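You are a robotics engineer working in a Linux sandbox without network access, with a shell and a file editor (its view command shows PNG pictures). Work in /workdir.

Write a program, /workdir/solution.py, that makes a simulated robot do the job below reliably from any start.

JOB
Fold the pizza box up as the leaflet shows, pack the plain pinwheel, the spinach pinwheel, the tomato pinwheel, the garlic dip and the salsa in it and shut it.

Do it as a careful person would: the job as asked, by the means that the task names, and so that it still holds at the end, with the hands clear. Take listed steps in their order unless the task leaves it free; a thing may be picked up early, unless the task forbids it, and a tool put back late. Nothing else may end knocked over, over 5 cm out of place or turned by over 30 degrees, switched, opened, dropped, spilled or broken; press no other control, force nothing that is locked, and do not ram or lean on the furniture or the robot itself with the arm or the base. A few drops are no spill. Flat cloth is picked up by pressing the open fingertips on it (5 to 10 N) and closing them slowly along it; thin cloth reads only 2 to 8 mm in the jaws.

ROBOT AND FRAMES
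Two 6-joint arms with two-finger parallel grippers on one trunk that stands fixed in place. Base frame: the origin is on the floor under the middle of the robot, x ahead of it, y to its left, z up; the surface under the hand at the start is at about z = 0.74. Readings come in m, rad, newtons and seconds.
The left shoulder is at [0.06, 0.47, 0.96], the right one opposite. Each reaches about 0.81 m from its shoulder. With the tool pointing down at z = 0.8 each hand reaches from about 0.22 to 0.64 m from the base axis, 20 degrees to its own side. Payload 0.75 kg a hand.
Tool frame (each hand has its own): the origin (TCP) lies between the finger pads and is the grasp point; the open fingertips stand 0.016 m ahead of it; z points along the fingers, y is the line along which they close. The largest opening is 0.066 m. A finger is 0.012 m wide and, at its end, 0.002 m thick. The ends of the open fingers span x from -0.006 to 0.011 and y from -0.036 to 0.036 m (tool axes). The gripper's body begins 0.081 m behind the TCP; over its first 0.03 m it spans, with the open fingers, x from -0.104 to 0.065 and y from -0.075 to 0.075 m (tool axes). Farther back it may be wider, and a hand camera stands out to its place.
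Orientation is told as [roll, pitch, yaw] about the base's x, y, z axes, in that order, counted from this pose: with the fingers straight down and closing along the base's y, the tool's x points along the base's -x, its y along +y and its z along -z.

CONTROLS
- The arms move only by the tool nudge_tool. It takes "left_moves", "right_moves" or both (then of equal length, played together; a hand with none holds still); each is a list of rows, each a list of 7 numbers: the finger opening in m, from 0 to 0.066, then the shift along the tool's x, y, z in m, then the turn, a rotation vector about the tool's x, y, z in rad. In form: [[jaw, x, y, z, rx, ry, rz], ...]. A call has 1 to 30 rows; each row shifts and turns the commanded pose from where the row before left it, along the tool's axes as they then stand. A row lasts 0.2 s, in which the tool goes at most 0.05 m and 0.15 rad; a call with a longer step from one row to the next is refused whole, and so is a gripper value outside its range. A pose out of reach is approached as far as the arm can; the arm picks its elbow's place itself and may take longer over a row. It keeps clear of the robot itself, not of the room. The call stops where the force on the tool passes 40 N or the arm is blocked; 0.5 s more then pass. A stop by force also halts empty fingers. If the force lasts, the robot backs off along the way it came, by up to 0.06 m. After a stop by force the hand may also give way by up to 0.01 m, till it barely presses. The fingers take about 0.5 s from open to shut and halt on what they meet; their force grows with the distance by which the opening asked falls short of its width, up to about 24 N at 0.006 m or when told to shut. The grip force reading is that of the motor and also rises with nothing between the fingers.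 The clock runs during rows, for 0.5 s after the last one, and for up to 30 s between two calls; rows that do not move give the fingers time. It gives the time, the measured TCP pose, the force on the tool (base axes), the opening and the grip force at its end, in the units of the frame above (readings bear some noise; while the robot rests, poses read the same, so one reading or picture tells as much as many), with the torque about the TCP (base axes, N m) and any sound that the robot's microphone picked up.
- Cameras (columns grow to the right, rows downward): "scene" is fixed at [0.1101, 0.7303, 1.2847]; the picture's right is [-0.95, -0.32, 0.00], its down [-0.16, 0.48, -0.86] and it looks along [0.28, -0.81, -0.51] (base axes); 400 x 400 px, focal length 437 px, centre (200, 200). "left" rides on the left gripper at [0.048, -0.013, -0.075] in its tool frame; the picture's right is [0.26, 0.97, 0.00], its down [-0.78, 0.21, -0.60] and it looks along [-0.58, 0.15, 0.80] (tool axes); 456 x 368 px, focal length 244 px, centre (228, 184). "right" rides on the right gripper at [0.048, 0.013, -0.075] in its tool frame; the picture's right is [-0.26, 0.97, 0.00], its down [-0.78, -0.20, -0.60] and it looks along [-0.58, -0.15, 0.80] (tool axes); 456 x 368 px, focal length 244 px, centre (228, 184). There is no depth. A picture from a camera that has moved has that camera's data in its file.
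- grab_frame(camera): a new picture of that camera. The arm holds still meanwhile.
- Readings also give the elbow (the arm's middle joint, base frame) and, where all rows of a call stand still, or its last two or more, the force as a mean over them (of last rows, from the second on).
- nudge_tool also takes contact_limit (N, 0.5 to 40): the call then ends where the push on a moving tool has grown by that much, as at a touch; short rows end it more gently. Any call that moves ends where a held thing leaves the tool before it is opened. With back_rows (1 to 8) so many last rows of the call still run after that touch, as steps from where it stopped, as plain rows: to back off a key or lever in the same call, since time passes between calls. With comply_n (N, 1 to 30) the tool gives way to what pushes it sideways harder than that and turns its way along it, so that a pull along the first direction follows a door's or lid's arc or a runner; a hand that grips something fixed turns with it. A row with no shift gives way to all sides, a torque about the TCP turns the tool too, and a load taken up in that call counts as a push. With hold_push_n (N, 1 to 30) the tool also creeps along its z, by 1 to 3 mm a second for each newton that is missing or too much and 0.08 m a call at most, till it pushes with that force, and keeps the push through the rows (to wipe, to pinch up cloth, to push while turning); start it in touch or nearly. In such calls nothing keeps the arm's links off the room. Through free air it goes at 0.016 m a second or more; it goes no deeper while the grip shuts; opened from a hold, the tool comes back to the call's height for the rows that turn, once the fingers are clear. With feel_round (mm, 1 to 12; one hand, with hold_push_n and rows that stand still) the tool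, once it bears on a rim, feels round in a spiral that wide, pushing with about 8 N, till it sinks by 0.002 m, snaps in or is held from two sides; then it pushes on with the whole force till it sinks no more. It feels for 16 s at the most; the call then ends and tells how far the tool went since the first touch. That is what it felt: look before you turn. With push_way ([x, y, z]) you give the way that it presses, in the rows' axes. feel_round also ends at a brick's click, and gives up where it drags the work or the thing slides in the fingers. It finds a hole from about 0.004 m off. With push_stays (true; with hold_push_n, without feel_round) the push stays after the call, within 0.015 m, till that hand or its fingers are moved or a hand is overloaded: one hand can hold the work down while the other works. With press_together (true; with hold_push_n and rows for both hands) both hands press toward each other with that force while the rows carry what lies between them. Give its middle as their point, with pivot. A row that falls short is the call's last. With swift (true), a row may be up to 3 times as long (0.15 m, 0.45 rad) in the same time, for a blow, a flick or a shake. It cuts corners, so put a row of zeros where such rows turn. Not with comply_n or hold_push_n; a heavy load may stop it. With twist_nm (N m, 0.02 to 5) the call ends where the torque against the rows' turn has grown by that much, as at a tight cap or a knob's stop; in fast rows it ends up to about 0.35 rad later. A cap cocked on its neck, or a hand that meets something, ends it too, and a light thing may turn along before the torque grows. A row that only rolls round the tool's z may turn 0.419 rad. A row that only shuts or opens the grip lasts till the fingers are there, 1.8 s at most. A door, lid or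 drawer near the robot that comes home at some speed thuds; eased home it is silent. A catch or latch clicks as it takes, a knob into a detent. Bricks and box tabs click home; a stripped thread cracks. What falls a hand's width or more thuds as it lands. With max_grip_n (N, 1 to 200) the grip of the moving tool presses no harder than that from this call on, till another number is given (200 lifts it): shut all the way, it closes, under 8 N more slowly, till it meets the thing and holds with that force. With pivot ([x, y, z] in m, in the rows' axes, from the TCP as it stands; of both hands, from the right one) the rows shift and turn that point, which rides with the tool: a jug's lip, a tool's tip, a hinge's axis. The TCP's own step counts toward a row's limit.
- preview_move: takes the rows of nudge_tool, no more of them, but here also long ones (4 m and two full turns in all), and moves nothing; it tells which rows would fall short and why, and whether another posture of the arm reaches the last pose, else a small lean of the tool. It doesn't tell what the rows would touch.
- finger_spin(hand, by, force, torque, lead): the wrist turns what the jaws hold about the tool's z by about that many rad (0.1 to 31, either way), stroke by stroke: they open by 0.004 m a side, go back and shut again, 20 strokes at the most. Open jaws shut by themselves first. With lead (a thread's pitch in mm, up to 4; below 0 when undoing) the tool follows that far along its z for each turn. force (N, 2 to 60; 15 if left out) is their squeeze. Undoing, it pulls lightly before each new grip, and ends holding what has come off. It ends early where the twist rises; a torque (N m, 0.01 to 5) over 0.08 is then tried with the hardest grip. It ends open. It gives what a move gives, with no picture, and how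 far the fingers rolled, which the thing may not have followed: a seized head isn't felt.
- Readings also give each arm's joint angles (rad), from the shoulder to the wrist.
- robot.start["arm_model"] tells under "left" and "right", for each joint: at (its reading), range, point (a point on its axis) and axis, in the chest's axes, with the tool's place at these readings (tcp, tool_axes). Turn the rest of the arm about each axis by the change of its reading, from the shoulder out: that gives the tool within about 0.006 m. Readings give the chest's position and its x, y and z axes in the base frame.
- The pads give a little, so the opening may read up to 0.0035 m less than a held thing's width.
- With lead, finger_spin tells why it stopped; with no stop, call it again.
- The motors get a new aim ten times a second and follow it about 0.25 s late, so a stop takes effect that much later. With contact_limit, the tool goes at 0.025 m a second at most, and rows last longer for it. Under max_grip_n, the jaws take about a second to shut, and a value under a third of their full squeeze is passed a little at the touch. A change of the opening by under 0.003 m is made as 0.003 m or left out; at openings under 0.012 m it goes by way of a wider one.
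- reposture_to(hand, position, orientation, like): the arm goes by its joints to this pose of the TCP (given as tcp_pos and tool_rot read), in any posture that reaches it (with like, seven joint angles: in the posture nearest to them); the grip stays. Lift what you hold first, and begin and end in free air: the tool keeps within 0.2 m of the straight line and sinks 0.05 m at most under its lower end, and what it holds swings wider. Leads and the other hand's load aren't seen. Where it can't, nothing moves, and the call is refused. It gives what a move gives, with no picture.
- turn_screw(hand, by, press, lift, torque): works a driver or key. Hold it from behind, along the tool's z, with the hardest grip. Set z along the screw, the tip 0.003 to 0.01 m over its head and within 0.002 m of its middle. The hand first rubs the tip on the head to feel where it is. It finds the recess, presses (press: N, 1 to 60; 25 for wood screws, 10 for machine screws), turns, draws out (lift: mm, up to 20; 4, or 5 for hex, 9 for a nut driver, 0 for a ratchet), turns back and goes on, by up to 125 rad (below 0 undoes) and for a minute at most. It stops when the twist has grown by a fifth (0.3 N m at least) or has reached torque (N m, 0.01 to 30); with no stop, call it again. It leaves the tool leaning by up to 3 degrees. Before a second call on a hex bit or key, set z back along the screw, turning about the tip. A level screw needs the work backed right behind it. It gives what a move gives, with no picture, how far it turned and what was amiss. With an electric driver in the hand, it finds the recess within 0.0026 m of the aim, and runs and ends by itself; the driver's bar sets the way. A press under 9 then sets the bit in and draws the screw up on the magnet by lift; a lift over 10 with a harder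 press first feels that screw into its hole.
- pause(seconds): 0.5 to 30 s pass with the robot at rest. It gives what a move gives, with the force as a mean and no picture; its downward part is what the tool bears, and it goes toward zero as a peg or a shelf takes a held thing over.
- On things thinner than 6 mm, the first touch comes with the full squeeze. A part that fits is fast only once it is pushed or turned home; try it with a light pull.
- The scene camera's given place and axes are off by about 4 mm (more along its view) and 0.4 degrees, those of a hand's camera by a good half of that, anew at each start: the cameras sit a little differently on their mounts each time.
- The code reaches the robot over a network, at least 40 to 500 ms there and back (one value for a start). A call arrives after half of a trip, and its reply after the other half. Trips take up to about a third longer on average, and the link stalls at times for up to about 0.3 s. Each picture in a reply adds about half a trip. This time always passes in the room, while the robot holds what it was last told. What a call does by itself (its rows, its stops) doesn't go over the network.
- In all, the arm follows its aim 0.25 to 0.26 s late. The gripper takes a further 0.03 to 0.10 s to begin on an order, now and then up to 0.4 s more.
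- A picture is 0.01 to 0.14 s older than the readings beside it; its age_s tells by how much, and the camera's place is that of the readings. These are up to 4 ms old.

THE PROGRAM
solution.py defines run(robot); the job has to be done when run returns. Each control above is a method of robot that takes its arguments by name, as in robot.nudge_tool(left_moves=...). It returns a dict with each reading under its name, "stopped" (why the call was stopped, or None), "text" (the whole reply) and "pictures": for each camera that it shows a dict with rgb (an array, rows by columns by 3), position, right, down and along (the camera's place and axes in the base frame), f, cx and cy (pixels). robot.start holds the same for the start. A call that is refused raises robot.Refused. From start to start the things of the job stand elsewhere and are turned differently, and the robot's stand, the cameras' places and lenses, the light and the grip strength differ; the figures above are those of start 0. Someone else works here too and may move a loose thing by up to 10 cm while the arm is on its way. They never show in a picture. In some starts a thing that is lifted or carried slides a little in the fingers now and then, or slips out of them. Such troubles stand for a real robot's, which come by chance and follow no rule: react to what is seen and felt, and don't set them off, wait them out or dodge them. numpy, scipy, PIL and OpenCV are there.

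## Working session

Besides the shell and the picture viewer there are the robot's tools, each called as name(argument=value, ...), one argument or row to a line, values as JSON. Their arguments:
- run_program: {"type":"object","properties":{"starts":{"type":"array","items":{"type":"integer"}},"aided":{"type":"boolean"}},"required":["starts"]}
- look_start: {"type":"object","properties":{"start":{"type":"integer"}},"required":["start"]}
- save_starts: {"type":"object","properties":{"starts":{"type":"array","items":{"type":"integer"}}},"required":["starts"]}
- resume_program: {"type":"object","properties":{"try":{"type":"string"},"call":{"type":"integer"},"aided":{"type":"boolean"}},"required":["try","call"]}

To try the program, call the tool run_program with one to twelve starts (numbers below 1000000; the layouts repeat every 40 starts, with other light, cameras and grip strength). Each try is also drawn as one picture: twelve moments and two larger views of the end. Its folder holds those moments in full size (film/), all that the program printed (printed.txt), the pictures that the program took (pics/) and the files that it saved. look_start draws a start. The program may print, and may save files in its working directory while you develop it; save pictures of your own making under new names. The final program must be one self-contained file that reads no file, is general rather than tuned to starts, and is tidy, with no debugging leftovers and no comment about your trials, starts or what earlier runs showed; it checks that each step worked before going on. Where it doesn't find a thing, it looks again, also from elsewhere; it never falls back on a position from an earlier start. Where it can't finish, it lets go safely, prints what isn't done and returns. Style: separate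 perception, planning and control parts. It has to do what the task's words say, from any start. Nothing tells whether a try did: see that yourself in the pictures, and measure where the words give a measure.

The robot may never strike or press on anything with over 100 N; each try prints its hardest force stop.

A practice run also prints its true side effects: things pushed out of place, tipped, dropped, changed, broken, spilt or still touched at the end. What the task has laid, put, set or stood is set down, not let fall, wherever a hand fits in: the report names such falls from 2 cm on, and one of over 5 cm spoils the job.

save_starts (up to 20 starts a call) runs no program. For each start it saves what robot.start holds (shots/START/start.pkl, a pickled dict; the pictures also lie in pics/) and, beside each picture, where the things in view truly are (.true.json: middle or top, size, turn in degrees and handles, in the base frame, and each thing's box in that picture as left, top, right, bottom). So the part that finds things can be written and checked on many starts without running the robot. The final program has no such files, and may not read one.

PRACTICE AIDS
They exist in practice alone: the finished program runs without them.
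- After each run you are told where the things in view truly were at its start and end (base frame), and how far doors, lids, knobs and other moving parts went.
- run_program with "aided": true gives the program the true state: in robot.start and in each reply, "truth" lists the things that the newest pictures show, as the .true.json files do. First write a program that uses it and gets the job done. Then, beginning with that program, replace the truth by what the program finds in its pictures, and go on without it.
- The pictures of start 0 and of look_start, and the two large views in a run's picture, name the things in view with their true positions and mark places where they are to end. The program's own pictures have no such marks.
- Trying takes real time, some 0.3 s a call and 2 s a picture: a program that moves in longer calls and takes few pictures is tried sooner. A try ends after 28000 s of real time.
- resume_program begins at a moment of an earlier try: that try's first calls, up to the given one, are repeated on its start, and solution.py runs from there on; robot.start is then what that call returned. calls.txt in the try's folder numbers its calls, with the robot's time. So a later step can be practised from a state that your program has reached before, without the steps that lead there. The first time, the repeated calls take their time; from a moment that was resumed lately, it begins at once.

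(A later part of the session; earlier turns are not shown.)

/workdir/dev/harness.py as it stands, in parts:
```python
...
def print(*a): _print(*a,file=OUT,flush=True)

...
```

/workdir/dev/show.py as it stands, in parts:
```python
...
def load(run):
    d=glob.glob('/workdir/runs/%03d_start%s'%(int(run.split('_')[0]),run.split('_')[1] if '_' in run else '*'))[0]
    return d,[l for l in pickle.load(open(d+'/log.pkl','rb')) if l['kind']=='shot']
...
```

```bash
cd /workdir && cat src/b_see.py | sed -n 1,330p
```

```text
# ======================================================================================
# PERCEPTION
# ======================================================================================

class Camera:
    """A pinhole camera. Its pose has x to the picture's right, y down and z along the view."""
    NEAR = 0.02

    def __init__(self, place, lens):
        self.place, self.to_local = place, inverse(place)
        self.focal, self.centre, self.shape = lens

    def pixels(self, points):
        local = apply(self.to_local, points)
        return local[..., :2] / np.maximum(local[..., 2:], self.NEAR) * self.focal + self.centre

    def depth(self, points):
        return apply(self.to_local, points)[..., 2]

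    def on_level(self, pixels, z):
        """Where the rays through these pixels meet a level plane."""
        pixels = np.asarray(pixels, float)
        rays = np.concatenate([(pixels - self.centre) / self.focal, np.ones_like(pixels[..., :1])], -1)
        rays = rays @ self.place[:3, :3].T
        return self.place[:3, 3] + rays * (z - self.place[2, 3]) / np.minimum(rays[..., 2:], -1e-3)

    def gradients(self, points, normals):
        """How far each point's image moves along its normal, for a shift of the point."""
        local = apply(self.to_local, points)
        along = -(normals * local[:, :2]).sum(1) / local[:, 2]
        return np.c_[normals, along] * (self.focal / local[:, 2:]) @ self.place[:3, :3].T

    def draw(self, polygons, zoom=1):
        """The part of the picture that these flat polygons cover."""
        mask = np.zeros(np.multiply(self.shape, zoom), np.uint8)
        for corners in polygons:
            ahead, kept = self.depth(corners) - self.NEAR, []
            if ahead.min() < 0:
                for a, b, da, db in zip(corners, np.roll(corners, -1, 0), ahead, np.roll(ahead, -1)):
                    kept += [a] * int(da >= 0) + ([a + (b - a) * da / (da - db)] if da * db < 0 else [])
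                corners = np.array(kept)
            if len(corners):
                cv2.fillPoly(mask, [np.rint(((self.pixels(corners) + 0.5) * zoom - 0.5) * 8).astype(np.int32)], 1, shift=3)
        return mask


def sample(image, pixels, outside=0.0):
    flat = np.asarray(pixels, np.float32).reshape(-1, 2)
    padded = np.resize(flat, (len(flat) // 1024 + 1, 1024, 2)) if len(flat) else np.zeros((1, 1, 2), np.float32)
    values = cv2.remap(image, padded, None, cv2.INTER_LINEAR, borderMode=cv2.BORDER_CONSTANT, borderValue=outside)
    return values.reshape(-1, *image.shape[2:])[:len(flat)].reshape(np.shape(pixels)[:-1] + image.shape[2:])


def grown(mask, pixels):
    disc = cv2.getStructuringElement(cv2.MORPH_ELLIPSE, (2 * abs(pixels) + 1,) * 2)
    return (cv2.dilate if pixels > 0 else cv2.erode)(mask.astype(np.uint8), disc) > 0


def white_balance(rgb):
    """Gains that make the table grey, taken from the coolest of the bright, nearly grey pixels."""
    colour = cv2.GaussianBlur(rgb.astype(np.float32), (0, 0), 2).reshape(-1, 3) + 1
    warmth = np.log(colour[:, 0] / colour[:, 2])
    bright = (colour.min(1) > 90) & (colour.max(1) < 250) & (np.abs(warmth + 0.05) < 0.27)
    if bright.sum() < 500:
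        return np.ones(3, np.float32)
    grey = np.median(colour[bright & (warmth < np.percentile(warmth[bright], 15) + 0.08)], axis=0)
    return (grey.mean() / grey).astype(np.float32)


def finger_hulls(width):
    """Points in the hand's frame that enclose each finger as its camera sees it."""
    points = np.array([[8.2, 0, 0], [-1.3, 0, 0], [8.2, 2.9, 0], [-1.3, 2.9, 0], [14, 14.7, -28], [14, 2.8, -28],
                       [-27, 7, -70], [-27, 40, -70], [18, 7, -70], [18, 26, -42], [18, 60, -52]], float)
    return [(points + [0, width / 2, 0]) * [1, s, 1] * MM for s in (1, -1)]


def finger_edges(width):
    """Points on the fingers' outlines, with the outline's direction and a direction into the finger."""
    y, rows = width / 2 + 0.07, []
    for s in (1, -1):
        for start, way, inward, marks in (((8.2, y, 0), (-1, 0, 0), (0, 0.3, -1), (2.5, 4.7, 7)),
                                          ((-1.3, y, 0), (-0.363, 0.101, -1), (1, 1, 0), range(4, 45, 8)),
                                          ((8.2, y + 2.9, 0), (0.208, 0.42, -1), (0, -1, -0.3), range(4, 28, 6))):
            rows += [np.array([np.add(start, np.multiply(way, k)), way, inward]) * [1, s, 1] * MM for k in marks]
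    return np.moveaxis(np.array(rows), 1, 0)


class Picture:
    """A hand camera's picture, sorted into card, pale ground and the rest."""

    def __init__(self, rgb, white, hidden, plain):
        raw = cv2.GaussianBlur(rgb.astype(np.float32), (0, 0), 1.0)
        self.colour = raw * white
        red, green, blue = np.moveaxis(cv2.GaussianBlur(self.colour, (0, 0), 1.0) + 6, 2, 0)
        warmth, glare = np.log(red / blue), raw[..., 2] > 243
        self.light = self.colour.mean(2)
        self.tan = np.where(glare, 0, self.colour[..., 0] - self.colour[..., 2]).astype(np.float32)
        self.open, self.plain = ~hidden, plain
        least = np.interp(self.light, [25, 35, 55, 75, 110, 150], [0.7, 0.45, 0.38, 0.3, 0.24, 0.2])
        self.card = (self.open & ~glare & (warmth > least)
                     & (np.abs(np.log(green / np.sqrt(red * blue)) - 0.04) < 0.11))
        self.pale = self.open & (glare | (warmth < 0.13)) & (self.light > 75)
        bright = np.percentile(self.light[self.open], 85)
        self.dark = self.open & ~self.card & (self.light < 0.5 * bright)
        self.light_ground = self.open & (self.card | (self.light > 0.58 * bright))
        self._card = self.card.astype(np.float32)
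        self._ground = (self.open & ~self.card).astype(np.float32)

    def card_edges(self, pixels, normals, reach):
        """How far along each normal the card ends; nan where no end is within reach."""
        line = pixels[:, None] + np.arange(-reach - 4, reach + 5)[:, None] * normals[:, None]
        tan = sample(self.tan, line)
        ends = (sample(self._card, line[:, :-6]) > 0.5) & (sample(self._ground, line[:, 6:]) > 0.5)
        return self._nearest_step(tan[:, 2:-4] - tan[:, 4:-2], ends, 0.16 * np.abs(tan[:, :-6]) + 2)

    def finger_edges(self, pixels, normals, reach):
        line = pixels[:, None] + np.arange(-reach - 4, reach + 5)[:, None] * normals[:, None]
        light = sample(self.light, line)
        ends = (light[:, :-6] < 0.5 * light[:, 6:]) & (light[:, 6:] > 90)
        return self._nearest_step(light[:, 4:-2] - light[:, 2:-4], ends, 0.15 * light[:, 6:])

    @staticmethod
    def _nearest_step(fall, allowed, least):
        before, here, after = fall[:, :-2], fall[:, 1:-1], fall[:, 2:]
        peak = (here >= before) & (here > after) & (allowed & (fall > least))[:, 1:-1]
        places = np.arange(here.shape[1]) - here.shape[1] // 2
        places = places + 0.5 * (after - before) / np.maximum(2 * here - before - after, 1e-6)
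        best = np.where(peak, np.abs(places), np.inf).argmin(1)
        rows = np.arange(len(best))
        return np.where(peak[rows, best], places[rows, best], np.nan)

    def misfit(self, drawn):
        """The pixels that speak against a drawn box: ground where it is, card on the plain table where it is not."""
        return (self.pale & grown(drawn, -2)) | (self.card & self.plain & ~grown(drawn, 2))


def _rim_marks(outline, spacing=6 * MM):
    marks = []
    for a, b in zip(outline, np.roll(outline, -1, 0)):
        length = np.linalg.norm(b - a)
        count = max(1, int(length / spacing))
        marks += [(a + (b - a) * (k + 0.5) / count, (b - a) / count) for k in range(count)]
    return np.moveaxis(np.array(marks), 1, 0)


RIMS = {name: _rim_marks(panel.outline) for name, panel in PANELS.items()}
CARRIES = np.array([[crease in lineage(name) for crease in CREASES] for name in PANELS])
Outline = namedtuple("Outline", "points panels pixels normals lengths drawn")


def outline_of(box, camera):
    """The box as a camera would see it: the area that it covers and points along that area's rim."""
    faces, points, ways, panels = [], [], [], []
    for number, (name, frame) in enumerate(box.frames().items()):
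        face = frame @ shift(z=np.sign((camera.place[:3, 3] - frame[:3, 3]) @ frame[:3, 2]) * CARD / 2)
        faces.append(apply(face, PANELS[name].outline))
        points.append(apply(face, RIMS[name][0]))
        ways.append(RIMS[name][1] @ face[:3, :3].T)
        panels.append(np.full(len(ways[-1]), number))
    points, ways, panels = map(np.concatenate, (points, ways, panels))
    drawn = cv2.morphologyEx(camera.draw(faces, zoom=2), cv2.MORPH_CLOSE, np.ones((3, 3), np.uint8))
    pixels = camera.pixels(points)
    ways = camera.pixels(points + ways / 2) - camera.pixels(points - ways / 2)
    lengths = np.linalg.norm(ways, axis=1)
    normals = ways[:, ::-1] * [1, -1] / np.maximum(lengths, 1e-6)[:, None]
    across = pixels[:, None] + np.array([-3.5, -1.4, 1.4, 3.5])[:, None] * normals[:, None]
    side = sample(drawn, across * 2 + 0.5).astype(int) @ [1, 1, -1, -1]
    keep = ((np.abs(side) == 2) & (camera.depth(points) > 2 * camera.NEAR) & (lengths > 0.7)
            & (pixels > 4).all(1) & (pixels < np.subtract(camera.shape[::-1], 5)).all(1))
    return Outline(points[keep], panels[keep], pixels[keep], (normals * np.sign(side)[:, None])[keep],
                   lengths[keep], drawn[::2, ::2] > 0)


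def likely_places(views, on, off, xs, ys, yaws):
    """The best few places (score, (x, y, yaw)) on the table for a pattern of points, in views of
    (camera, evidence): the evidence is to be high at the points `on` and low at those `off`."""
    points = np.r_[on, off]
    signs = np.r_[np.full(len(on), 0.5 / len(on)), np.full(len(off), -0.5 / len(off))]
    shifts = np.stack(np.meshgrid(xs, ys, [0]), -1).reshape(-1, 3)
    views = [(camera, cv2.GaussianBlur(evidence.astype(np.float32), (0, 0), 2)) for camera, evidence in views]
    scored, places = [], []
    for yaw in yaws:
        moved = apply(on_table(0, 0, yaw), points) + shifts[:, None]
        scores = sum(sample(evidence, camera.pixels(moved)) @ signs for camera, evidence in views)
        scored += [(scores[k], (*shifts[k, :2], yaw)) for k in np.argsort(scores)[-12:]]
    for score, place in sorted(scored, reverse=True):
        if all(np.linalg.norm(np.subtract(place, other) * [1, 1, 0.2]) > 0.035 for _, other in places):
            places.append((score, place))
    return places[:6]


def best_place(views, on, off, xs, ys, yaws):
    """The best place of a pattern, sought first on the given grid and then on a finer one."""
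    score, place = likely_places(views, on, off, xs, ys, yaws)[0]
    fine = [middle + (grid[1] - grid[0]) * np.linspace(-1.25, 1.25, 11) for middle, grid in zip(place, (xs, ys, yaws))]
    score, place = likely_places(views, on, off, *fine)[0]
    return score, on_table(*place)


def find_leaflet(views):
    """The pose of the leaflet's board, told by its rows of brown drawings; None if it is not seen."""
    drawings = np.array([(0, y, z) for y in (-150, -50, 50, 150) for z in (140, 225)]
                        + [(0, 145, 53), (0, 19, 51), (0, -129, 46)], float)

    def round_drawings(offsets):
        return apply(LEAFLET_LEAN, (drawings[:, None] + offsets).reshape(-1, 3) * MM)

    score, place = best_place([(camera, picture.card.astype(np.float32) - picture.pale) for camera, picture in views],
                              round_drawings([(0, 0, 0), (0, 16, 0), (0, -16, 0), (0, 0, 9), (0, 0, -9)]),
                              round_drawings([(0, 52, 0), (0, -52, 0), (0, 0, 43), (0, 40, 30), (0, -40, 30)]),
                              np.arange(0.44, 0.9, 0.012), np.arange(-0.55, 0.2, 0.012), np.radians(np.arange(-42, 43, 6)))
    return place @ LEAFLET_LEAN if score > 0.4 else None


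def find_tray(views):
    """The pose of the black tray, told by its rim; None if it is not seen."""
    def ring(margin):
        corners = np.array([(1, 1, 0), (-1, 1, 0), (-1, -1, 0), (1, -1, 0)]) * (TRAY / 2 + margin) + [0, 0, 8]
        return _rim_marks(corners * MM, 20 * MM)[0]

    score, place = best_place([(camera, picture.dark.astype(np.float32) - picture.light_ground) for camera, picture in views],
                              ring(-9), ring(11), np.arange(0.25, 0.7, 0.012), np.arange(-0.1, 0.5, 0.012),
                              np.radians(np.arange(-90, 90, 6)))
    return place if score > 0.45 else None


def faces(frame, low, high):
    """The faces of a block between two corners (mm) of a frame."""
    corners = apply(frame, np.array(list(itertools.product(*zip(low, high)))) * MM)
    return list(corners[[[0, 1, 3, 2], [4, 5, 7, 6], [0, 1, 5, 4], [2, 3, 7, 6], [0, 2, 6, 4], [1, 3, 7, 5]]])


def find_clutter(camera, picture):
    """Outlines on the table of large, strongly coloured things that have no part in the job."""
    red, _, blue = np.moveaxis(picture.colour + 6, 2, 0)
    ground = np.mgrid[0.2:0.8:0.005, 0.1:0.8:0.005, TABLE + 0.03:1].transpose(1, 2, 3, 0)[:, :, 0]
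    vivid = sample((picture.open & (red > 2.1 * blue) & (red > 70)).astype(np.float32), camera.pixels(ground)) > 0.5
    count, labels, sizes, _ = cv2.connectedComponentsWithStats(grown(grown(vivid, 1), -2).astype(np.uint8))
    return [ground[labels == k, :2] for k in range(1, count) if sizes[k, cv2.CC_STAT_AREA] > 220]


ROUND = np.array([(np.cos(angle), np.sin(angle), 0) for angle in np.radians(np.arange(0, 360, 12))])
# For each of the goods: its rim's tint (log red/green, log green/blue), the share of that tint
# which glare may leave, and how round it has to look not to be taken for a piece of card.
LOOKS = dict(zip(GOODS, [((0.1, 0.19), 0.8, 0.78), ((0.02, 0.37), 0.8, 0.68), ((0.34, 0.26), 0.8, 0.79),
                         ((-0.42, -0.47), 0.3, 0.7), ((1.1, 0.13), 0.3, 0.7)]))
Disc = namedtuple("Disc", "top roundness tint")


def roundness(camera, picture, tops):
    """How clearly, from 0 to 1, the picture shows the edge of a disc's top round each of these places.
    Where the disc's side shows, that is in shade and so has to be darker than the top."""
    rims = tops[:, None] + ROUND * RADIUS * MM
    pixels, tone = camera.pixels(rims), np.log(picture.colour + 12).astype(np.float32)
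    tone += 2 * (tone - tone.mean(2, keepdims=True))
    along = camera.pixels(rims + np.cross(Z, ROUND) * MM) - pixels
    along /= np.linalg.norm(along, axis=2, keepdims=True) + 1e-9
    outward = along[..., ::-1] * [-1, 1]
    reach, side = (((camera.pixels(rims + way * MM) - pixels) * outward).sum(2) for way in (ROUND * 2, -Z * HEIGHT))

    def change(way):
        way = way * np.maximum(reach, 1.5)[..., None]
        return sample(tone, pixels + way) - sample(tone, pixels - way)

    across, seen = change(outward), sample(grown(picture.open, -2).astype(np.float32), pixels) > 0.9
    edge = np.maximum(np.linalg.norm(across, axis=2) - np.linalg.norm(change(along), axis=2), 0)
    edge[(side > 3) & (across.sum(2) > 0)] = 0
    return (seen * edge / (edge + 0.18)).sum(1) / np.maximum(seen.sum(1), 0.7 * len(ROUND))


def find_discs(camera, picture, middle, within):
    """The round things of the goods' size that lie on the table, the tray or the box's floor near a place."""
    def grid(place, half, pitch):
        offsets = np.arange(-half, half + pitch / 2, pitch)
        return np.stack(np.meshgrid(place[0] + offsets, place[1] + offsets, TABLE + (HEIGHT + 3) * MM), -1).reshape(-1, 3)

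    def shown(points):
        return (sample(picture.open.astype(np.float32), camera.pixels(points)) > 0.5) & (camera.depth(points) > 0.06)

    tops, discs = grid(middle, within, 4 * MM), []
    tops = tops[shown(tops)]
    scores = roundness(camera, picture, tops)
    while len(discs) < 9 and scores.max(initial=0) > 0.33:
        fine = grid(tops[scores.argmax()], 5 * MM, MM)
        fine_scores = roundness(camera, picture, fine)
        top = np.average(fine, 0, np.exp(40 * fine_scores))
        scores[np.linalg.norm(tops - top, axis=1) < 1.7 * RADIUS * MM] = 0
        rim = top + np.r_[0.86 * ROUND, 0.93 * ROUND] * RADIUS * MM
        if shown(rim).any():
            colour = np.median(sample(picture.colour, camera.pixels(rim[shown(rim)])), axis=0)
            discs.append(Disc(top, fine_scores.max(), -np.diff(np.log(colour + 6))))
    return discs


def name_discs(discs, known):
    """Which disc is which of the goods, by the colour of its rim and by the places where they were last seen."""
    def doubt(disc, name):
        usual, palest, round_enough = map(np.array, LOOKS[name])
        tint = usual * np.clip(disc.tint @ usual / (usual @ usual), palest, 1.4)
        strange = min(((disc.tint - tint) ** 2).sum() / (0.03 + 0.06 * np.linalg.norm(tint)) ** 2, 16)
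        stayed = name in known and np.linalg.norm((disc.top - known[name])[:2]) < 0.018
        return min(strange - 14 * stayed + 60 * max(round_enough - disc.roundness, 0), 9)

    doubts = np.array([[doubt(disc, name) for name in GOODS] for disc in discs]).reshape(-1, len(GOODS))
    return {GOODS[k]: discs[i] for i, k in zip(*linear_sum_assignment(doubts)) if doubts[i, k] < 9}


def twist(axis, point):
    return np.r_[np.cross(point, axis), axis]


def six_twists(frame):
    return np.array([np.r_[axis, 0, 0, 0] for axis in frame[:3, :3].T]
                    + [twist(axis, frame[:3, 3]) for axis in frame[:3, :3].T])


def small_pose(six):
    return pose(spin(six[3:]), six[:3])


def _unknowns():
    """Everything that the pictures have to tell, and how far off it may be before they do."""
    degree = np.radians(1)
    spreads = {"place": [0.1, 0.1, 0.5], "creases": [0.7 * degree] * len(CREASES),
               "wobble": [0.4 * MM] * 3 + [0.1 * degree] * 3}
    for hand in SIGN:
        spreads[hand, "joints"] = np.array([1.2, 1.2, 1.2, 2.2, 2.2, 2.2]) * degree
        spreads[hand, "flex"] = np.array([0, 0.1, 0.15, 0.8, 0.8, 0]) * degree + 1e-6
```

```bash
cd /workdir && cat src/b_see.py | sed -n 331,620p
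```

```text
        spreads[hand, "play"] = np.full(6, 0.15) * degree
        spreads[hand, "base"] = [5 * MM] * 3 + [0.3 * degree] * 3
        spreads[hand, "mount"] = [2.5 * MM] * 3 + [0.3 * degree] * 3
    ends = np.cumsum([len(spread) for spread in spreads.values()])
    return ({key: slice(end - len(spread), end) for (key, spread), end in zip(spreads.items(), ends)},
            np.concatenate(list(spreads.values())))


PART, FIRST_SPREAD = _unknowns()
Sight = namedtuple("Sight", "hand q heading width picture")
FITS, UNCLEAR, DIFFERS = "fits", "unclear", "differs"
Fit = namedtuple("Fit", "state information cost matched stray surprise")


class Tracker:
    """Keeps one estimate of the box's place, its creases and the errors of arms and cameras,
    and corrects it by fitting the box's outline to each picture (an iterated Kalman filter)."""

    def __init__(self, start):
        self.state, self.covariance = np.zeros(len(FIRST_SPREAD)), np.diag(FIRST_SPREAD ** 2)
        self.state[PART["place"]] = 0.37, -0.14, 0
        self.mount, self.lens, self.white, self.free_views, self.rival = {}, {}, {}, {}, {}
        self.lookalikes, self.locked = [], {}
        for hand in SIGN:
            shot = start["pictures"][hand]
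            place = pose(np.array([shot["right"], shot["down"], shot["along"]]).T, shot["position"])
            place[:3, :3] = Rotation.from_matrix(place[:3, :3]).as_matrix()
            self.mount[hand] = inverse(read_pose(start, hand)) @ place
            self.lens[hand] = shot["f"], np.array([shot["cx"], shot["cy"]]) - 0.5, shot["rgb"].shape[:2]

    # ---- what the estimate says

    @property
    def box(self):
        return self._box(self.state)

    @staticmethod
    def _box(state):
        return Box(on_table(*state[PART["place"]]), zip(CREASES, np.degrees(state[PART["creases"]])))

    @staticmethod
    def _joint_errors(state, hand, q, heading):
        load = gravity_torques(hand, q)
        side = np.clip(load / 0.03 + heading, -1, 1)
        return (state[PART[hand, "joints"]] + state[PART[hand, "flex"]] * load + state[PART[hand, "play"]] * side,
                load, side)

    def hand_pose(self, hand, q):
        errors = self._joint_errors(self.state, hand, q, 0)[0]
        return self._base(self.state, hand) @ arm_chain(hand, q + errors)[0]

    def joints_for(self, hand, T, like=None):
        """The joint readings at which the hand truly has this pose; None if it is too far."""
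        offsets = self.state[PART[hand, "joints"]]
        true = arm_joints(hand, inverse(self._base(self.state, hand)) @ T, None if like is None else like + offsets)
        if true is None:
            return None
        return true - self._joint_errors(self.state, hand, true - offsets, 0)[0]

    @staticmethod
    def _base(state, hand):
        shoulder = pose(position=SHOULDER[hand])
        return shoulder @ small_pose(state[PART[hand, "base"]]) @ inverse(shoulder)

    def _view(self, state, hand, q, heading=0):
        """The hand's pose, its camera, and how each unknown of the arm moves that camera."""
        errors, load, side = self._joint_errors(state, hand, q, heading)
        T, axes, points = arm_chain(hand, q + errors)
        T = self._base(state, hand) @ T @ small_pose(state[PART["wobble"]])
        place = T @ self.mount[hand] @ small_pose(state[PART[hand, "mount"]])
        moves = np.zeros((len(state), 6))
        joints = np.c_[np.cross(points, axes), axes]
        for part, twists in (("joints", joints), ("flex", joints * load[:, None]), ("play", joints * side[:, None]),
                             ("base", six_twists(pose(position=SHOULDER[hand]))), ("mount", six_twists(place))):
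            moves[PART[hand, part]] = twists
        moves[PART["wobble"]] = six_twists(T)
        return T, Camera(place, self.lens[hand]), moves

    def arm(self, hand, q):
        """The hand's pose and the joints' places, quickly and to a few millimetres."""
        T, _, points = arm_chain(hand, q + self.state[PART[hand, "joints"]])
        base = self.state[PART[hand, "base"]][:3]
        T[:3, 3] += base
        return T, points + base

    def camera(self, hand, q, heading=0):
        return self._view(self.state, hand, q, heading)[1]

    def hidden(self, hand, width, loaded=False):
        """The part of a hand camera's picture that its own fingers cover, and what they carry."""
        camera = Camera(self.mount[hand] @ small_pose(self.state[PART[hand, "mount"]]), self.lens[hand])
        mask = np.zeros(camera.shape, np.uint8)
        load = [(HELD + 32 * np.r_[ROUND, np.roll(ROUND, 1, 1), np.roll(ROUND, 2, 1)]) * MM] if loaded else []
        for hull in finger_hulls(width) + load:
            cv2.fillConvexPoly(mask, cv2.convexHull(np.rint(camera.pixels(hull)).astype(np.int32)), 1)
        return grown(mask, 5 + int(2500 * np.sqrt(np.diag(self.covariance)[PART[hand, "mount"]][:3].max())))

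    @staticmethod
    def bends(creases):
        """How each unknown changes some creases, in degrees."""
        return np.degrees(np.eye(len(FIRST_SPREAD))[PART["creases"]][[CREASES.index(name) for name in creases]])

    def misses(self, hand, T, panel):
        """How each unknown makes a hand in this pose miss its place on a panel, in millimetres."""
        q = self.joints_for(hand, T)
        if q is None:
            return np.zeros((0, len(self.state)))
        moves, carried = self._view(self.state, hand, q)[2], self._box_moves(self.box)
        moves[PART[hand, "mount"]] = moves[PART["wobble"]] = 0
        carried[PART["creases"]] *= CARRIES[list(PANELS).index(panel), :, None]
        moves -= carried
        return (moves[:, :3] + np.cross(moves[:, 3:], T[:3, 3])).T / MM

    def doubt(self, measures, hand=None, view=None):
        """The standard deviation of some measures, as a root mean square. With `hand` and `view`,
        what will be left of it after a picture taken with those joint angles."""
        covariance = self._with_fresh_wobble()
        if view is not None:
            box, (_, camera, moves) = self.box, self._view(self.state, hand, view)
            outline = outline_of(box, camera)
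            slopes, weights = self._slopes(box, camera, moves, outline)
            weights *= 0.5 * (sample(self._free_view(hand), outline.pixels) > 0.5)
            covariance = np.linalg.inv(np.linalg.inv(covariance) + slopes.T @ (slopes * weights[:, None]))
        return np.sqrt(np.trace(measures @ covariance @ measures.T) / max(len(measures), 1))

    def _free_view(self, hand):
        if hand not in self.free_views:
            self.free_views[hand] = (~self.hidden(hand, OPEN)).astype(np.float32)
        return self.free_views[hand]

    def _with_fresh_wobble(self):
        """The covariance for a new picture, whose own small error of pose has nothing to do with the last one's."""
        wobble, covariance = PART["wobble"], self.covariance.copy()
        self.state[wobble], covariance[wobble], covariance[:, wobble] = 0, 0, 0
        covariance[wobble, wobble] = np.diag(FIRST_SPREAD[wobble] ** 2)
        return covariance

    # ---- what the robot's own doing says

    def expect(self, box=None, slip=0.0, creases=(), or_else=()):
        """Takes over a foreseen box, which may be off by `slip` millimetres and by some degrees in `creases`.
        If the action has failed, some creases will rather have about the angles `or_else`."""
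        box, self.rival = box or self.box, {**self.rival, **dict(or_else)}
        self.state[PART["place"]] = *box.floor[:2, 3], np.arctan2(box.floor[1, 0], box.floor[0, 0])
        self.state[PART["creases"]] = np.radians([box.angles[name] for name in CREASES])
        self.covariance += self._slack(slip, 1.8, creases)

    def lock(self, angles):
        """Takes some creases as fixed for good."""
        self.locked, self.rival, chosen = angles, {}, np.radians(self.bends(angles))
        others = np.eye(len(self.state)) - chosen.T @ chosen
        self.state = others @ self.state + chosen.T @ np.radians(list(angles.values()))
        self.covariance = others @ self.covariance @ others + chosen.T @ chosen * np.radians(0.6) ** 2

    def _slack(self, slip, bent, creases=()):
        """A covariance for the box's place, for some creases, and for all other creases that are bent."""
        angles, spread = self.box.angles, np.zeros(len(self.state))
        spread[PART["place"]] = slip * MM, slip * MM, slip * MM / 0.2
        spread[PART["creases"]] = np.radians([dict(creases).get(name, bent * (abs(angles[name]) > 8)) * (name not in self.locked)
                                              for name in CREASES])
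        return np.diag(spread ** 2)

    # ---- what a picture says

    def sight(self, hand, q, heading, width, rgb, loaded=False):
        if hand not in self.white:
            self.white[hand] = white_balance(rgb)
        camera = self.camera(hand, q, heading)
        table = np.array([(0.1, -0.9, TABLE), (0.9, -0.9, TABLE), (0.9, 0.7, TABLE), (0.1, 0.7, TABLE)])
        plain = (camera.draw([table]) > 0) & ~grown(camera.draw(self.lookalikes), 6)
        return Sight(hand, q, heading, width, Picture(rgb, self.white[hand], self.hidden(hand, width, loaded), plain))

    @staticmethod
    def _box_moves(box):
        """How each unknown of the box moves what hangs on it."""
        moves, hinges = np.zeros((len(FIRST_SPREAD), 6)), np.array(list(box.frames().values())[1:])
        moves[PART["place"]] = np.r_[X, 0, 0, 0], np.r_[Y, 0, 0, 0], twist(Z, box.floor[:3, 3])
        moves[PART["creases"]] = np.c_[np.cross(hinges[:, :3, 1], hinges[:, :3, 3]), -hinges[:, :3, 1]]
        return moves

    def _slopes(self, box, camera, moves, outline):
        """How each unknown moves each point of the outline across it, in pixels, and the points' weights."""
        gradients = camera.gradients(outline.points, outline.normals)
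        slopes = np.c_[gradients, np.cross(outline.points, gradients)] @ (self._box_moves(box) - moves).T
        slopes[:, PART["creases"]] *= CARRIES[outline.panels]
        noise = 0.5 ** 2 + (np.linalg.norm(gradients, axis=1) * 0.5 * MM) ** 2
        return slopes, np.minimum(outline.lengths / 25, 1) / noise

    def _finger_terms(self, sight, T, camera, moves, reach):
        points, ways, inward = finger_edges(sight.width)
        pixels = camera.pixels(apply(T, points))
        normals = (camera.pixels(apply(T, points + ways)) - pixels)[:, ::-1] * [1, -1]
        normals /= np.linalg.norm(normals, axis=1, keepdims=True)
        normals *= -np.sign(((camera.pixels(apply(T, points + inward)) - pixels) * normals).sum(1, keepdims=True))
        gradients = camera.gradients(apply(T, points), normals)
        slopes, mount = np.zeros((len(points), len(moves))), PART[sight.hand, "mount"]
        slopes[:, mount] = -np.c_[gradients, np.cross(apply(T, points), gradients)] @ moves[mount].T
        return slopes, np.full(len(points), 0.3), sight.picture.finger_edges(pixels, normals, min(reach, 14))

    def _fit(self, sight, seed, mean, prior, reaches):
        state, picture = seed.copy(), sight.picture
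        for reach in reaches:
            T, camera, moves = self._view(state, sight.hand, sight.q, sight.heading)
            box = self._box(state)
            outline = outline_of(box, camera)
            rim = picture.card_edges(outline.pixels, outline.normals, reach)
            terms = [(*self._slopes(box, camera, moves, outline), rim)]
            if sight.width > 60:
                terms.append(self._finger_terms(sight, T, camera, moves, reach))
            slopes, weights, gaps = map(np.concatenate, zip(*terms))
            weights = np.where(np.isnan(gaps), 0, weights / (1 + (np.nan_to_num(gaps) / (0.4 * reach)) ** 2) ** 2)
            weights /= max(1, reach / 4) ** 2
            information = prior + slopes.T @ (slopes * weights[:, None])
            state += np.linalg.solve(information, slopes.T @ (weights * np.nan_to_num(gaps)) - prior @ (state - mean))
        clear = sample(grown(picture.open, -4).astype(np.float32), outline.pixels) > 0.5
        matched = outline.lengths[np.abs(np.nan_to_num(rim, nan=9)) < 2].sum()
        misfit = picture.misfit(outline.drawn) & (camera.draw(self._coloured(box, camera)) == 0)
        stray = (misfit & grown(outline.drawn, 14)).sum() / max(outline.lengths[clear].sum(), 50)
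        surprise = (state - mean) @ prior @ (state - mean)
        return Fit(state, information, misfit.sum() - 2 * matched + 15 * surprise, matched, stray, surprise)

    def _coloured(self, box, camera):
        """Where the box need not look like card: the print on its lid, and what may be packed in it."""
        lid = box.frame("lid")
        return ((faces(lid, (15, -80, 0), (180, 80, 0))[:5] if apply(inverse(lid), camera.place[:3, 3])[2] < 0 else [])
                + (faces(box.floor, (-85, -85, 0), (85, 85, 22)) if self.locked else []))

    def _places(self, sight, within):
        """Likely places of the whole box, up to `within` metres from where it was."""
        frames = self.box.placed(np.eye(4)).frames()
        card = np.concatenate([apply(frames[name], (RIMS[name][0][::4] + 0.3 * PANELS[name].outline.mean(0)) / 1.3)
                               for name in PANELS])
        filled = np.concatenate([apply(frames[name], k * RIMS[name][0] + (1 - k) * PANELS[name].outline.mean(0))
                                 for name in PANELS for k in (0.2, 0.4, 0.6, 0.8, 1)])
        ground = np.mgrid[-0.2:0.2:0.012, -0.44:0.26:0.012, 0:1].reshape(3, -1).T
        gap = np.linalg.norm(ground[:, None, :2] - filled[:, :2], axis=2).min(1)
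        x, y, yaw = self.state[PART["place"]]
        offsets = np.arange(-within, within + 1e-6, 0.012)
        evidence = sight.picture.card.astype(np.float32) - sight.picture.pale
        places = likely_places([(self.camera(sight.hand, sight.q), evidence)], card, ground[(gap > 0.014) & (gap < 0.03)],
                               x + offsets, y + offsets, yaw + np.radians(np.arange(-48, 49, 4)))
        return [place for _, place in places]

    def _best_fit(self, sight, mean, covariance, places):
        prior, coarse = np.linalg.inv(covariance), (40, 26, 16, 10, 7, 5, 4, 3)

        def better(best, seed, reaches):
            return min(best, self._fit(sight, seed, mean, prior, reaches), key=lambda fit: fit.cost)

        best = self._fit(sight, mean, mean, prior, coarse)
        for place in places:
            best = better(best, np.r_[place, mean[3:]], coarse)
        for index in range(PART["creases"].start, PART["creases"].stop):
            spread = np.sqrt(covariance[index, index])
            for sigmas in (-2, -1, 1, 2) if spread > np.radians(4) else ():
                seed = best.state.copy()
                seed[index] = mean[index] + sigmas * spread
                best = better(best, seed, coarse[3:])
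        return better(best, best.state, coarse[5:])

    def correct(self, sight, search=0.0):
        """Fits the estimate to a picture, and tells whether the box is seen to be as fitted.
        With `search`, the box may lie that many metres from where it was."""
        covariance = self._with_fresh_wobble()
        covariance[PART["place"], PART["place"]] += np.diag([search, search, 0.5 * bool(search)]) ** 2
        places = self._places(sight, search) if search else []
        means = [(self.state, covariance)]
        if self.rival:
            chosen = np.radians(self.bends(self.rival))
            means.append((self.state + chosen.T @ (np.radians(list(self.rival.values())) - chosen @ self.state),
                          covariance + chosen.T @ chosen * np.radians(12) ** 2))
        for slack in (0, self._slack(8, 7)):
            best, *others = sorted((self._best_fit(sight, mean, spread + slack, places) for mean, spread in means),
                                   key=lambda fit: fit.cost)
            self.last = best
            if best.stray < 1.5 and best.surprise < 45:
                break
        else:
            return DIFFERS
        if best.matched < 120:
            return UNCLEAR
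        undecided = [self._box(other.state).angles for other in others
                     if other.cost < best.cost + 250 and np.abs(other.state - best.state).max() > 0.15]
        self.state, self.covariance = best.state, np.linalg.inv(best.information)
        self.rival = {name: angles[name] for angles in undecided for name in self.rival}
        return FITS
```

```bash
cd /workdir && echo 5; sed -n '/^219 DONE/,$p' runs/063_start5/out.txt | cut -c1-200 | head -50; echo 16; sed -n '/DONE a/,$p' runs/063_start16/out.txt | cut -c1-200 | head -24
```

```text
5
219 DONE b t=576 [363 -191 7.6d] FS=84 FFE=77 FBE=-3 NS=82 NFE=83 NBE=-2 
264 == handling[(far side, 27, 0, 1, 0, 84), slide]  spare 14 t=651 [363 -191 7.6d] FS=84 FFE=77 FBE=-3 NS=82 NFE=83 NBE=-2
272 == handling[(near side, 30, 65, 1, 45, None), tip] hold_down[left, (0, 135, 1.3), 30, 100, 14] spare 14 t=669 [397 -125 0.0d] FS=84 FFE=77 FBE=-3 NS=82 NFE=83 NBE=-2
TROUBLE Trouble('could not roll the front wall over')
16
185 DONE a t=479 [394 -173 -0.4d] FS=84 FFE=-9 FBE=-2 NS=84 NFE=-7 NBE=-3 
186 == handling[(far side, 27, 0, 1, 0, 84), slide]  spare 14 t=481 [394 -173 -0.4d] FS=84 FFE=-9 FBE=-2 NS=84 NFE=-7 NBE=-3
194 == handling[(far front ear, 36, -4, -1, -102, None), bend]  spare 14 t=499 [341 -214 -9.5d] FS=84 FFE=-9 FBE=-2 NS=84 NFE=-7 NBE=-3
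207 == handling[(near front ear, 36, 4, -1, 90, None), bend]  spare 9 t=546 [348 -222 -4.8d] FS=80 FFE=81 FBE=-2 NS=84 NFE=-7 NBE=-3
209   #55 r diff m254 s1.6 z0 err 3 -2 -0.6d 
turn the near front ear in: the box is not where it was; trying again
211 == handling[(near front ear, 36, 4, -1, 90, None), bend]  spare 11 t=556 [348 -222 -4.8d] FS=80 FFE=81 FBE=-2 NS=84 NFE=-7 NBE=-3
213   #57 r diff m221 s1.8 z1 err 0 -2 -0.7d 
turn the near front ear in: the box is not where it was; trying again
215 == handling[(near front ear, 36, 4, -1, 90, None), bend]  spare 5 t=564 [348 -222 -4.8d] FS=80 FFE=81 FBE=-2 NS=84 NFE=-7 NBE=-3
217   #59 r diff m261 s1.8 z0 err 3 -2 -0.3d 
turn the near front ear in: the box is not where it was; trying again
219 == handling[(near front ear, 36, 4, -1, 90, None), bend]  spare 5 t=572 [348 -222 -4.8d] FS=80 FFE=81 FBE=-2 NS=84 NFE=-7 NBE=-3
221   #61 r diff m299 s1.7 z0 err 3 -2 -0.2d 
turn the near front ear in: the box is not where it was; trying again
223 == handling[(near front ear, 36, 4, -1, 90, None), bend]  spare 4 t=580 [348 -222 -4.8d] FS=80 FFE=81 FBE=-2 NS=84 NFE=-7 NBE=-3
225   #63 r diff m281 s1.7 z0 err 3 -2 -0.4d NS=84-3~2
turn the near front ear in: the box is not where it was; trying again
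227 == handling[(near front ear, 36, 4, -1, 90, None), bend]  spare 5 t=586 [348 -222 -4.8d] FS=80 FFE=81 FBE=-2 NS=84 NFE=-7 NBE=-3
229   #65 r diff m266 s1.6 z0 err 4 -2 -0.2d 
turn the near front ear in: the box is not where it was; trying again
231 == handling[(near front ear, 36, 4, -1, 90, None), bend]  spare 6 t=591 [348 -222 -4.7d] FS=80 FFE=81 FBE=-2 NS=84 NFE=-7 NBE=-3
233   #67 r diff m210 s1.8 z0 err 5 -2 -0.2d 
turn the near front ear in: the box is not where it was; trying again
```

```bash
cd /workdir && cat dev/show.py dev/lib.py dev/h5.py dev/mk.py dev/o.sh; python3 - <<'E'
import pickle
L=pickle.load(open('runs/063_start5/log.pkl','rb'))
S=[l for l in L if l['kind']=='shot']
for i,l in enumerate(S):
    if l.get('n',0)>=195: print(i,l['n'],l['tag'],l.get('rival'))
E
```

```text
# show.py run cols scale idx...   overlays of logged looks -> tmp/m.png  (idx with 't' suffix: truth angles, 'r': raw)
exec(open('/workdir/dev/lib.py').read())
def load(run):
    d=glob.glob('/workdir/runs/%03d_start%s'%(int(run.split('_')[0]),run.split('_')[1] if '_' in run else '*'))[0]
    return d,[l for l in pickle.load(open(d+'/log.pkl','rb')) if l['kind']=='shot']
def setup(d,l):
    tr=Tracker(startof(int(d.split('start')[-1]))) if 'lens' not in l else Tracker.__new__(Tracker)
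    if 'lens' in l: tr.mount,tr.lens,tr.white,tr.free_views={l['cam']:l['mount']},{l['cam']:l['lens']},{},{}
    tr.rival={}; tr.lookalikes=l.get('alike',[]); tr.state,tr.covariance=l['x'].copy(),l['P'].copy(); tr.white[l['cam']]=l['white']
    return tr,tr.sight(*l['args'],l['pic']['rgb'])
if __name__=='__main__':
    d,L=load(sys.argv[1]); ims=[]
    for a in sys.argv[4:]:
        l=L[int(a.rstrip('r'))]
        if 'x' not in l or a[-1]=='r':
            im=Image.fromarray(l['pic']['rgb']); ImageDraw.Draw(im).text((2,2),a+' '+l['tag'][:50],fill=(255,255,0)); ims.append(im); continue
        tr,si=setup(d,l); ims.append(overlay(tr,si,l['pic']['rgb'],l['fit'],a+' '+l['tag']))
    montage(ims,int(sys.argv[2]),float(sys.argv[3]))
import glob,pickle,time,json,sys
exec(''.join(open(f).read() for f in sorted(glob.glob('/workdir/src/*.py'))))
from PIL import Image, ImageDraw
np.set_printoptions(precision=1,suppress=True,linewidth=170)
SHORT={n:''.join(w[0] for w in n.split()).upper() for n in CREASES}; SHORT.update({'far wing':'FWi','near wing':'NWi','flap':'FL'})
def overlay(tr,sight,rgb,state=None,tag=''):
    state=tr.state if state is None else state
    cam=tr._view(state,sight.hand,sight.q,sight.heading)[1]; o=outline_of(tr._box(state),cam); im=rgb.copy(); P=sight.picture
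    im[P.misfit(o.drawn)]=(255,0,255)
    e=~P.open&grown(P.open,1); im[e]=(0,120,255)
    g=P.card_edges(o.pixels,o.normals,3)
    for p,x in zip(o.pixels,g): cv2.circle(im,tuple(int(round(v*8)) for v in p),8,(255,0,0) if not abs(x)<2 else (0,255,0),-1,shift=3)
    im=Image.fromarray(im); ImageDraw.Draw(im).text((2,2),tag,fill=(255,255,0)); return im
def montage(ims,cols=3,sc=1,out='/workdir/tmp/m.png'):
    w,h=int(456*sc),int(368*sc); W=Image.new('RGB',(w*cols,h*((len(ims)+cols-1)//cols)))
    for k,im in enumerate(ims): W.paste(im.resize((w,h),Image.LANCZOS),((k%cols)*w,(k//cols)*h))
    W.save(out)
def startof(s): return pickle.load(open(f'/workdir/shots/{s}/start.pkl','rb'))
def why(room,action,box,top=6):
    out=[]
    for hold in (action.holds or [None])[:2]:
      H=hold and hold(box)
      for o in ([hold] if hold else [])+list(action.options):
        plan=o(box); q=None; m={}
        def put(k,v,tag):
            if v<m.get(k,(99,))[0]: m[k]=(v,tag)
        for pn,part in plan.parts.items():
            for k,step in enumerate(part):
                tag='%s%d'%(pn[0],k); q=room.tracker.joints_for(plan.hand,step.pose,q)
                if q is None: put('FAR',-999,tag); break
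                T,_,J=arm_chain(plan.hand,q); P,R=arm_balls(T,J,plan.jaw); n=2*len(FINGER_POINTS)
                put('reach',(0.602-np.linalg.norm(J[4]-J[0]))/MM,tag); put('robot',ROBOT.gap(P,R),tag)
                j=np.minimum(q-JOINT_RANGE[0],JOINT_RANGE[1]-q).argmin(); put('q%d'%j,(joint_margin(q)-.04)*200,tag); put('straight',(q[4]-.22)*200,tag)
                for name,th in room.things.items():
                    if th: put(name,Solids(th).gap(P,R),tag)
                if H and o is not hold and room.tracker.joints_for(H.hand,H.contact) is not None: put('other',Solids(room._arm_blocks(H.hand,room.tracker.joints_for(H.hand,H.contact),H.jaw,25)).gap(P,R),tag)
                g=Solids([table_block(2)]).gap(P[n:],R[n:]); g<0 and put('table',g,tag)
                if step.box: g=Solids(box_blocks(step.box,2)).gap(P[n:],R[n:]); g<0 and put('box',g,tag)
            if q is None: break
        args=[tuple(a) if isinstance(a,Grasp) else a for a in o.args if not isinstance(a,(partial,np.ndarray))]
        out.append((min([v for v,_ in m.values()]+[99])+(1e4 if o is hold else 0),('HOLD ' if o is hold else '')+str(args)+' '+' '.join('%s=%.0f@%s'%(k,*v) for k,v in m.items() if v[0]<14)))
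      for _,l in sorted(out,key=lambda t:-t[0])[:top]: print('   ',l)
      break
def run(robot):
    W=begin(robot,Job); QUIET[0]=True; TALK[0]=False; LIMIT[0]=SPY.t+2600
    stages=[('s',W.survey),('a',W.raise_sides),('b',partial(W.turn_ears_in,'front')),('c',W.roll_front_wall),('d',partial(W.turn_ears_in,'back')),
            ('e',W.raise_lid_flaps),('f',W.raise_back_wall),('g',W.pack),('h',W.shut)]
    try:
        for name,f in stages:
            if name in getattr(W,'done',''): continue
            ONLY[:]=[] if name in 'sabc' else ["FBE","NBE","BW","L","FWi","NWi","FL"]
            f(); snap(); W.done=getattr(W,'done','')+name; print(SPY.n,'DONE',name,'t=%.0f'%SPY.t,describe(truth()),goods(W) if name in 'gh' else ''); checkpoint(name,W)
        W.clear_hands(); snap(); print('END',describe(truth()))
    except (Trouble,Enough) as t: print('TROUBLE',repr(t))
    finally: savelog()
import sys,glob,base64,pickle,py_compile
# mk.py exp.py [run checkpoint]
src=''.join(open(f).read() for f in sorted(glob.glob('/workdir/src/*.py')))
res=''
if len(sys.argv)>2:
    d=glob.glob(f'/workdir/runs/{int(sys.argv[2].split("_")[0]):03d}_start{sys.argv[2].split("_")[1] if "_" in sys.argv[2] else "*"}')[0]
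    b=open(f'{d}/cp_{sys.argv[3]}.pkl','rb').read()
    if len(sys.argv)>4:
        st=pickle.loads(b); n=st['n']=int(sys.argv[4]); L=[l for l in pickle.load(open(d+'/log.pkl','rb')) if 'x' in l and l['n']>n][0]
        st['tracker'].update(state=L['x'],covariance=L['P'],rival={}); st['arms']={h:{} for h in st['arms']}; st['true']=('Box',L['floor'],L['angles']); b=pickle.dumps(st)
    res=base64.b64encode(b).decode(); print('resume',d.split('/')[-1],pickle.loads(b)['n'])
open('/workdir/solution.py','w').write(src+open('/workdir/dev/harness.py').read()+f'RESUME="{res}"\n'+''.join(open('/workdir/dev/'+f+'.py').read() for f in sys.argv[1].split('+')))
py_compile.compile('/workdir/solution.py',doraise=True)
#!/bin/bash
# o.sh [start] : compact out.txt of the newest run
cat $(ls -d /workdir/runs/*_start${1:-*} | tail -1)/out.txt | sed 's/\[[0-9]* -[0-9]* [-0-9.]*d\] //; s/; the commanded.*//; s/handling//' | cut -c1-140
49 198 r fits m439 s0.2 z12 err -2 2 0.4d  {'far front ear': np.float64(-4.370857866252092)}
50 200 r fits m493 s0.1 z6 err -0 1 0.2d  {}
51 202 r fits m149 s1.3 z0 err -0 2 0.2d  {}
52 212 r fits m249 s0.1 z2 err -2 2 -0.0d  {'near front ear': np.float64(-1.4720954915995181)}
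53 214 r fits m279 s0.1 z1 err -2 2 -0.1d  {'near front ear': np.float64(-1.4372299374449946)}
54 216 r fits m462 s0.0 z7 err -1 2 0.0d  {'near front ear': np.float64(-1.5993354393101527)}
55 218 r fits m286 s0.7 z0 err -1 2 0.0d  {'near front ear': np.float64(-2.000109813056917)}
57 222 r fits m396 s0.0 z1 err -1 2 0.1d  {'near front ear': np.float64(-1.9066431177108654)}
58 224 r fits m424 s0.3 z1 err -1 2 -0.0d  {'near front ear': np.float64(-1.8828603657021221)}
59 226 r fits m417 s0.0 z1 err -2 2 -0.0d  {'near front ear': np.float64(-1.6227395421273667)}
60 228 r fits m458 s0.2 z0 err -2 2 0.0d  {'near front ear': np.float64(-1.7601625460396157)}
61 230 r fits m388 s0.1 z4 err -2 2 0.0d  {'near front ear': np.float64(-1.7180801869134945)}
62 232 r fits m394 s0.0 z2 err -2 2 -0.0d  {'near front ear': np.float64(-1.9409990487314248)}
63 234 r fits m619 s0.0 z1 err -1 2 0.1d  {'near front ear': np.float64(-1.9914900647580915)}
64 236 r fits m568 s0.0 z4 err -2 2 -0.1d  {'near front ear': np.float64(-1.8396081897720111)}
65 238 r fits m216 s0.0 z0 err -2 2 -0.1d NFE=83-85~12 {'near front ear': np.float64(-2.0770319900982956)}
66 240 r fits m404 s0.0 z3 err -2 2 0.1d NFE=83-85~12 {'near front ear': np.float64(81.96236194575579)}
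67 242 r fits m241 s0.9 z0 err -2 2 0.1d  {'near front ear': np.float64(81.99130270912408)}
68 244 r fits m302 s0.3 z1 err -2 2 0.1d  {'near front ear': np.float64(-2.0723743373928554)}
69 246 r fits m394 s0.2 z1 err -2 2 0.1d  {'near front ear': np.float64(-2.0552195428004074)}
70 248 r fits m322 s0.8 z1 err -2 2 0.1d NFE=83-85~12 {'near front ear': np.float64(-2.074383917694441)}
71 250 r fits m302 s0.6 z1 err -2 2 0.1d  {'near front ear': np.float64(81.35109648603344)}
72 252 r fits m601 s0.2 z3 err -2 2 0.1d  {'near front ear': np.float64(-2.0738257109086593)}
73 254 r fits m379 s0.1 z1 err -2 2 0.1d NFE=83-85~12 {'near front ear': np.float64(-2.050370449457982)}
74 256 r fits m376 s0.2 z3 err -2 2 0.1d  {'near front ear': np.float64(80.28143641954087)}
75 258 r fits m320 s0.3 z1 err -2 2 0.1d NFE=83-85~21 {'near front ear': np.float64(-1.9323094415983346)}
76 260 r fits m293 s0.2 z1 err -2 2 0.1d  {'near front ear': np.float64(80.36405165817327)}
77 262 r fits m468 s0.0 z3 err -2 2 0.1d NFE=83-85~27 {'near front ear': np.float64(-1.9362583840198402)}
78 264 r fits m424 s0.0 z0 err -2 2 0.1d  {'near front ear': np.float64(80.34762132829285)}
79 266 r fits m270 s0.0 z0 err -2 2 0.0d  {}
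80 272 r fits m433 s0.1 z1 err -0 2 0.2d  {}
81 278 l fits m273 s0.3 z3 err 0 2 0.4d  {}
82 282 r fits m331 s0.4 z6 err -1 1 -0.1d  {}
83 292 r fits m477 s0.4 z2 err -1 2 0.2d FFE=80-3~2 {'front wall': np.float64(-0.441769304467397)}
84 294 r fits m471 s0.2 z3 err -2 2 0.4d  {}
85 296 r fits m285 s0.1 z5 err -2 2 0.4d  {}
86 298 r fits m342 s1.1 z0 err -2 2 0.4d  {}
```

```bash
cd /workdir && python3 dev/show.py 63_16 3 1 55 55r 57
```

```text
(no output)
```

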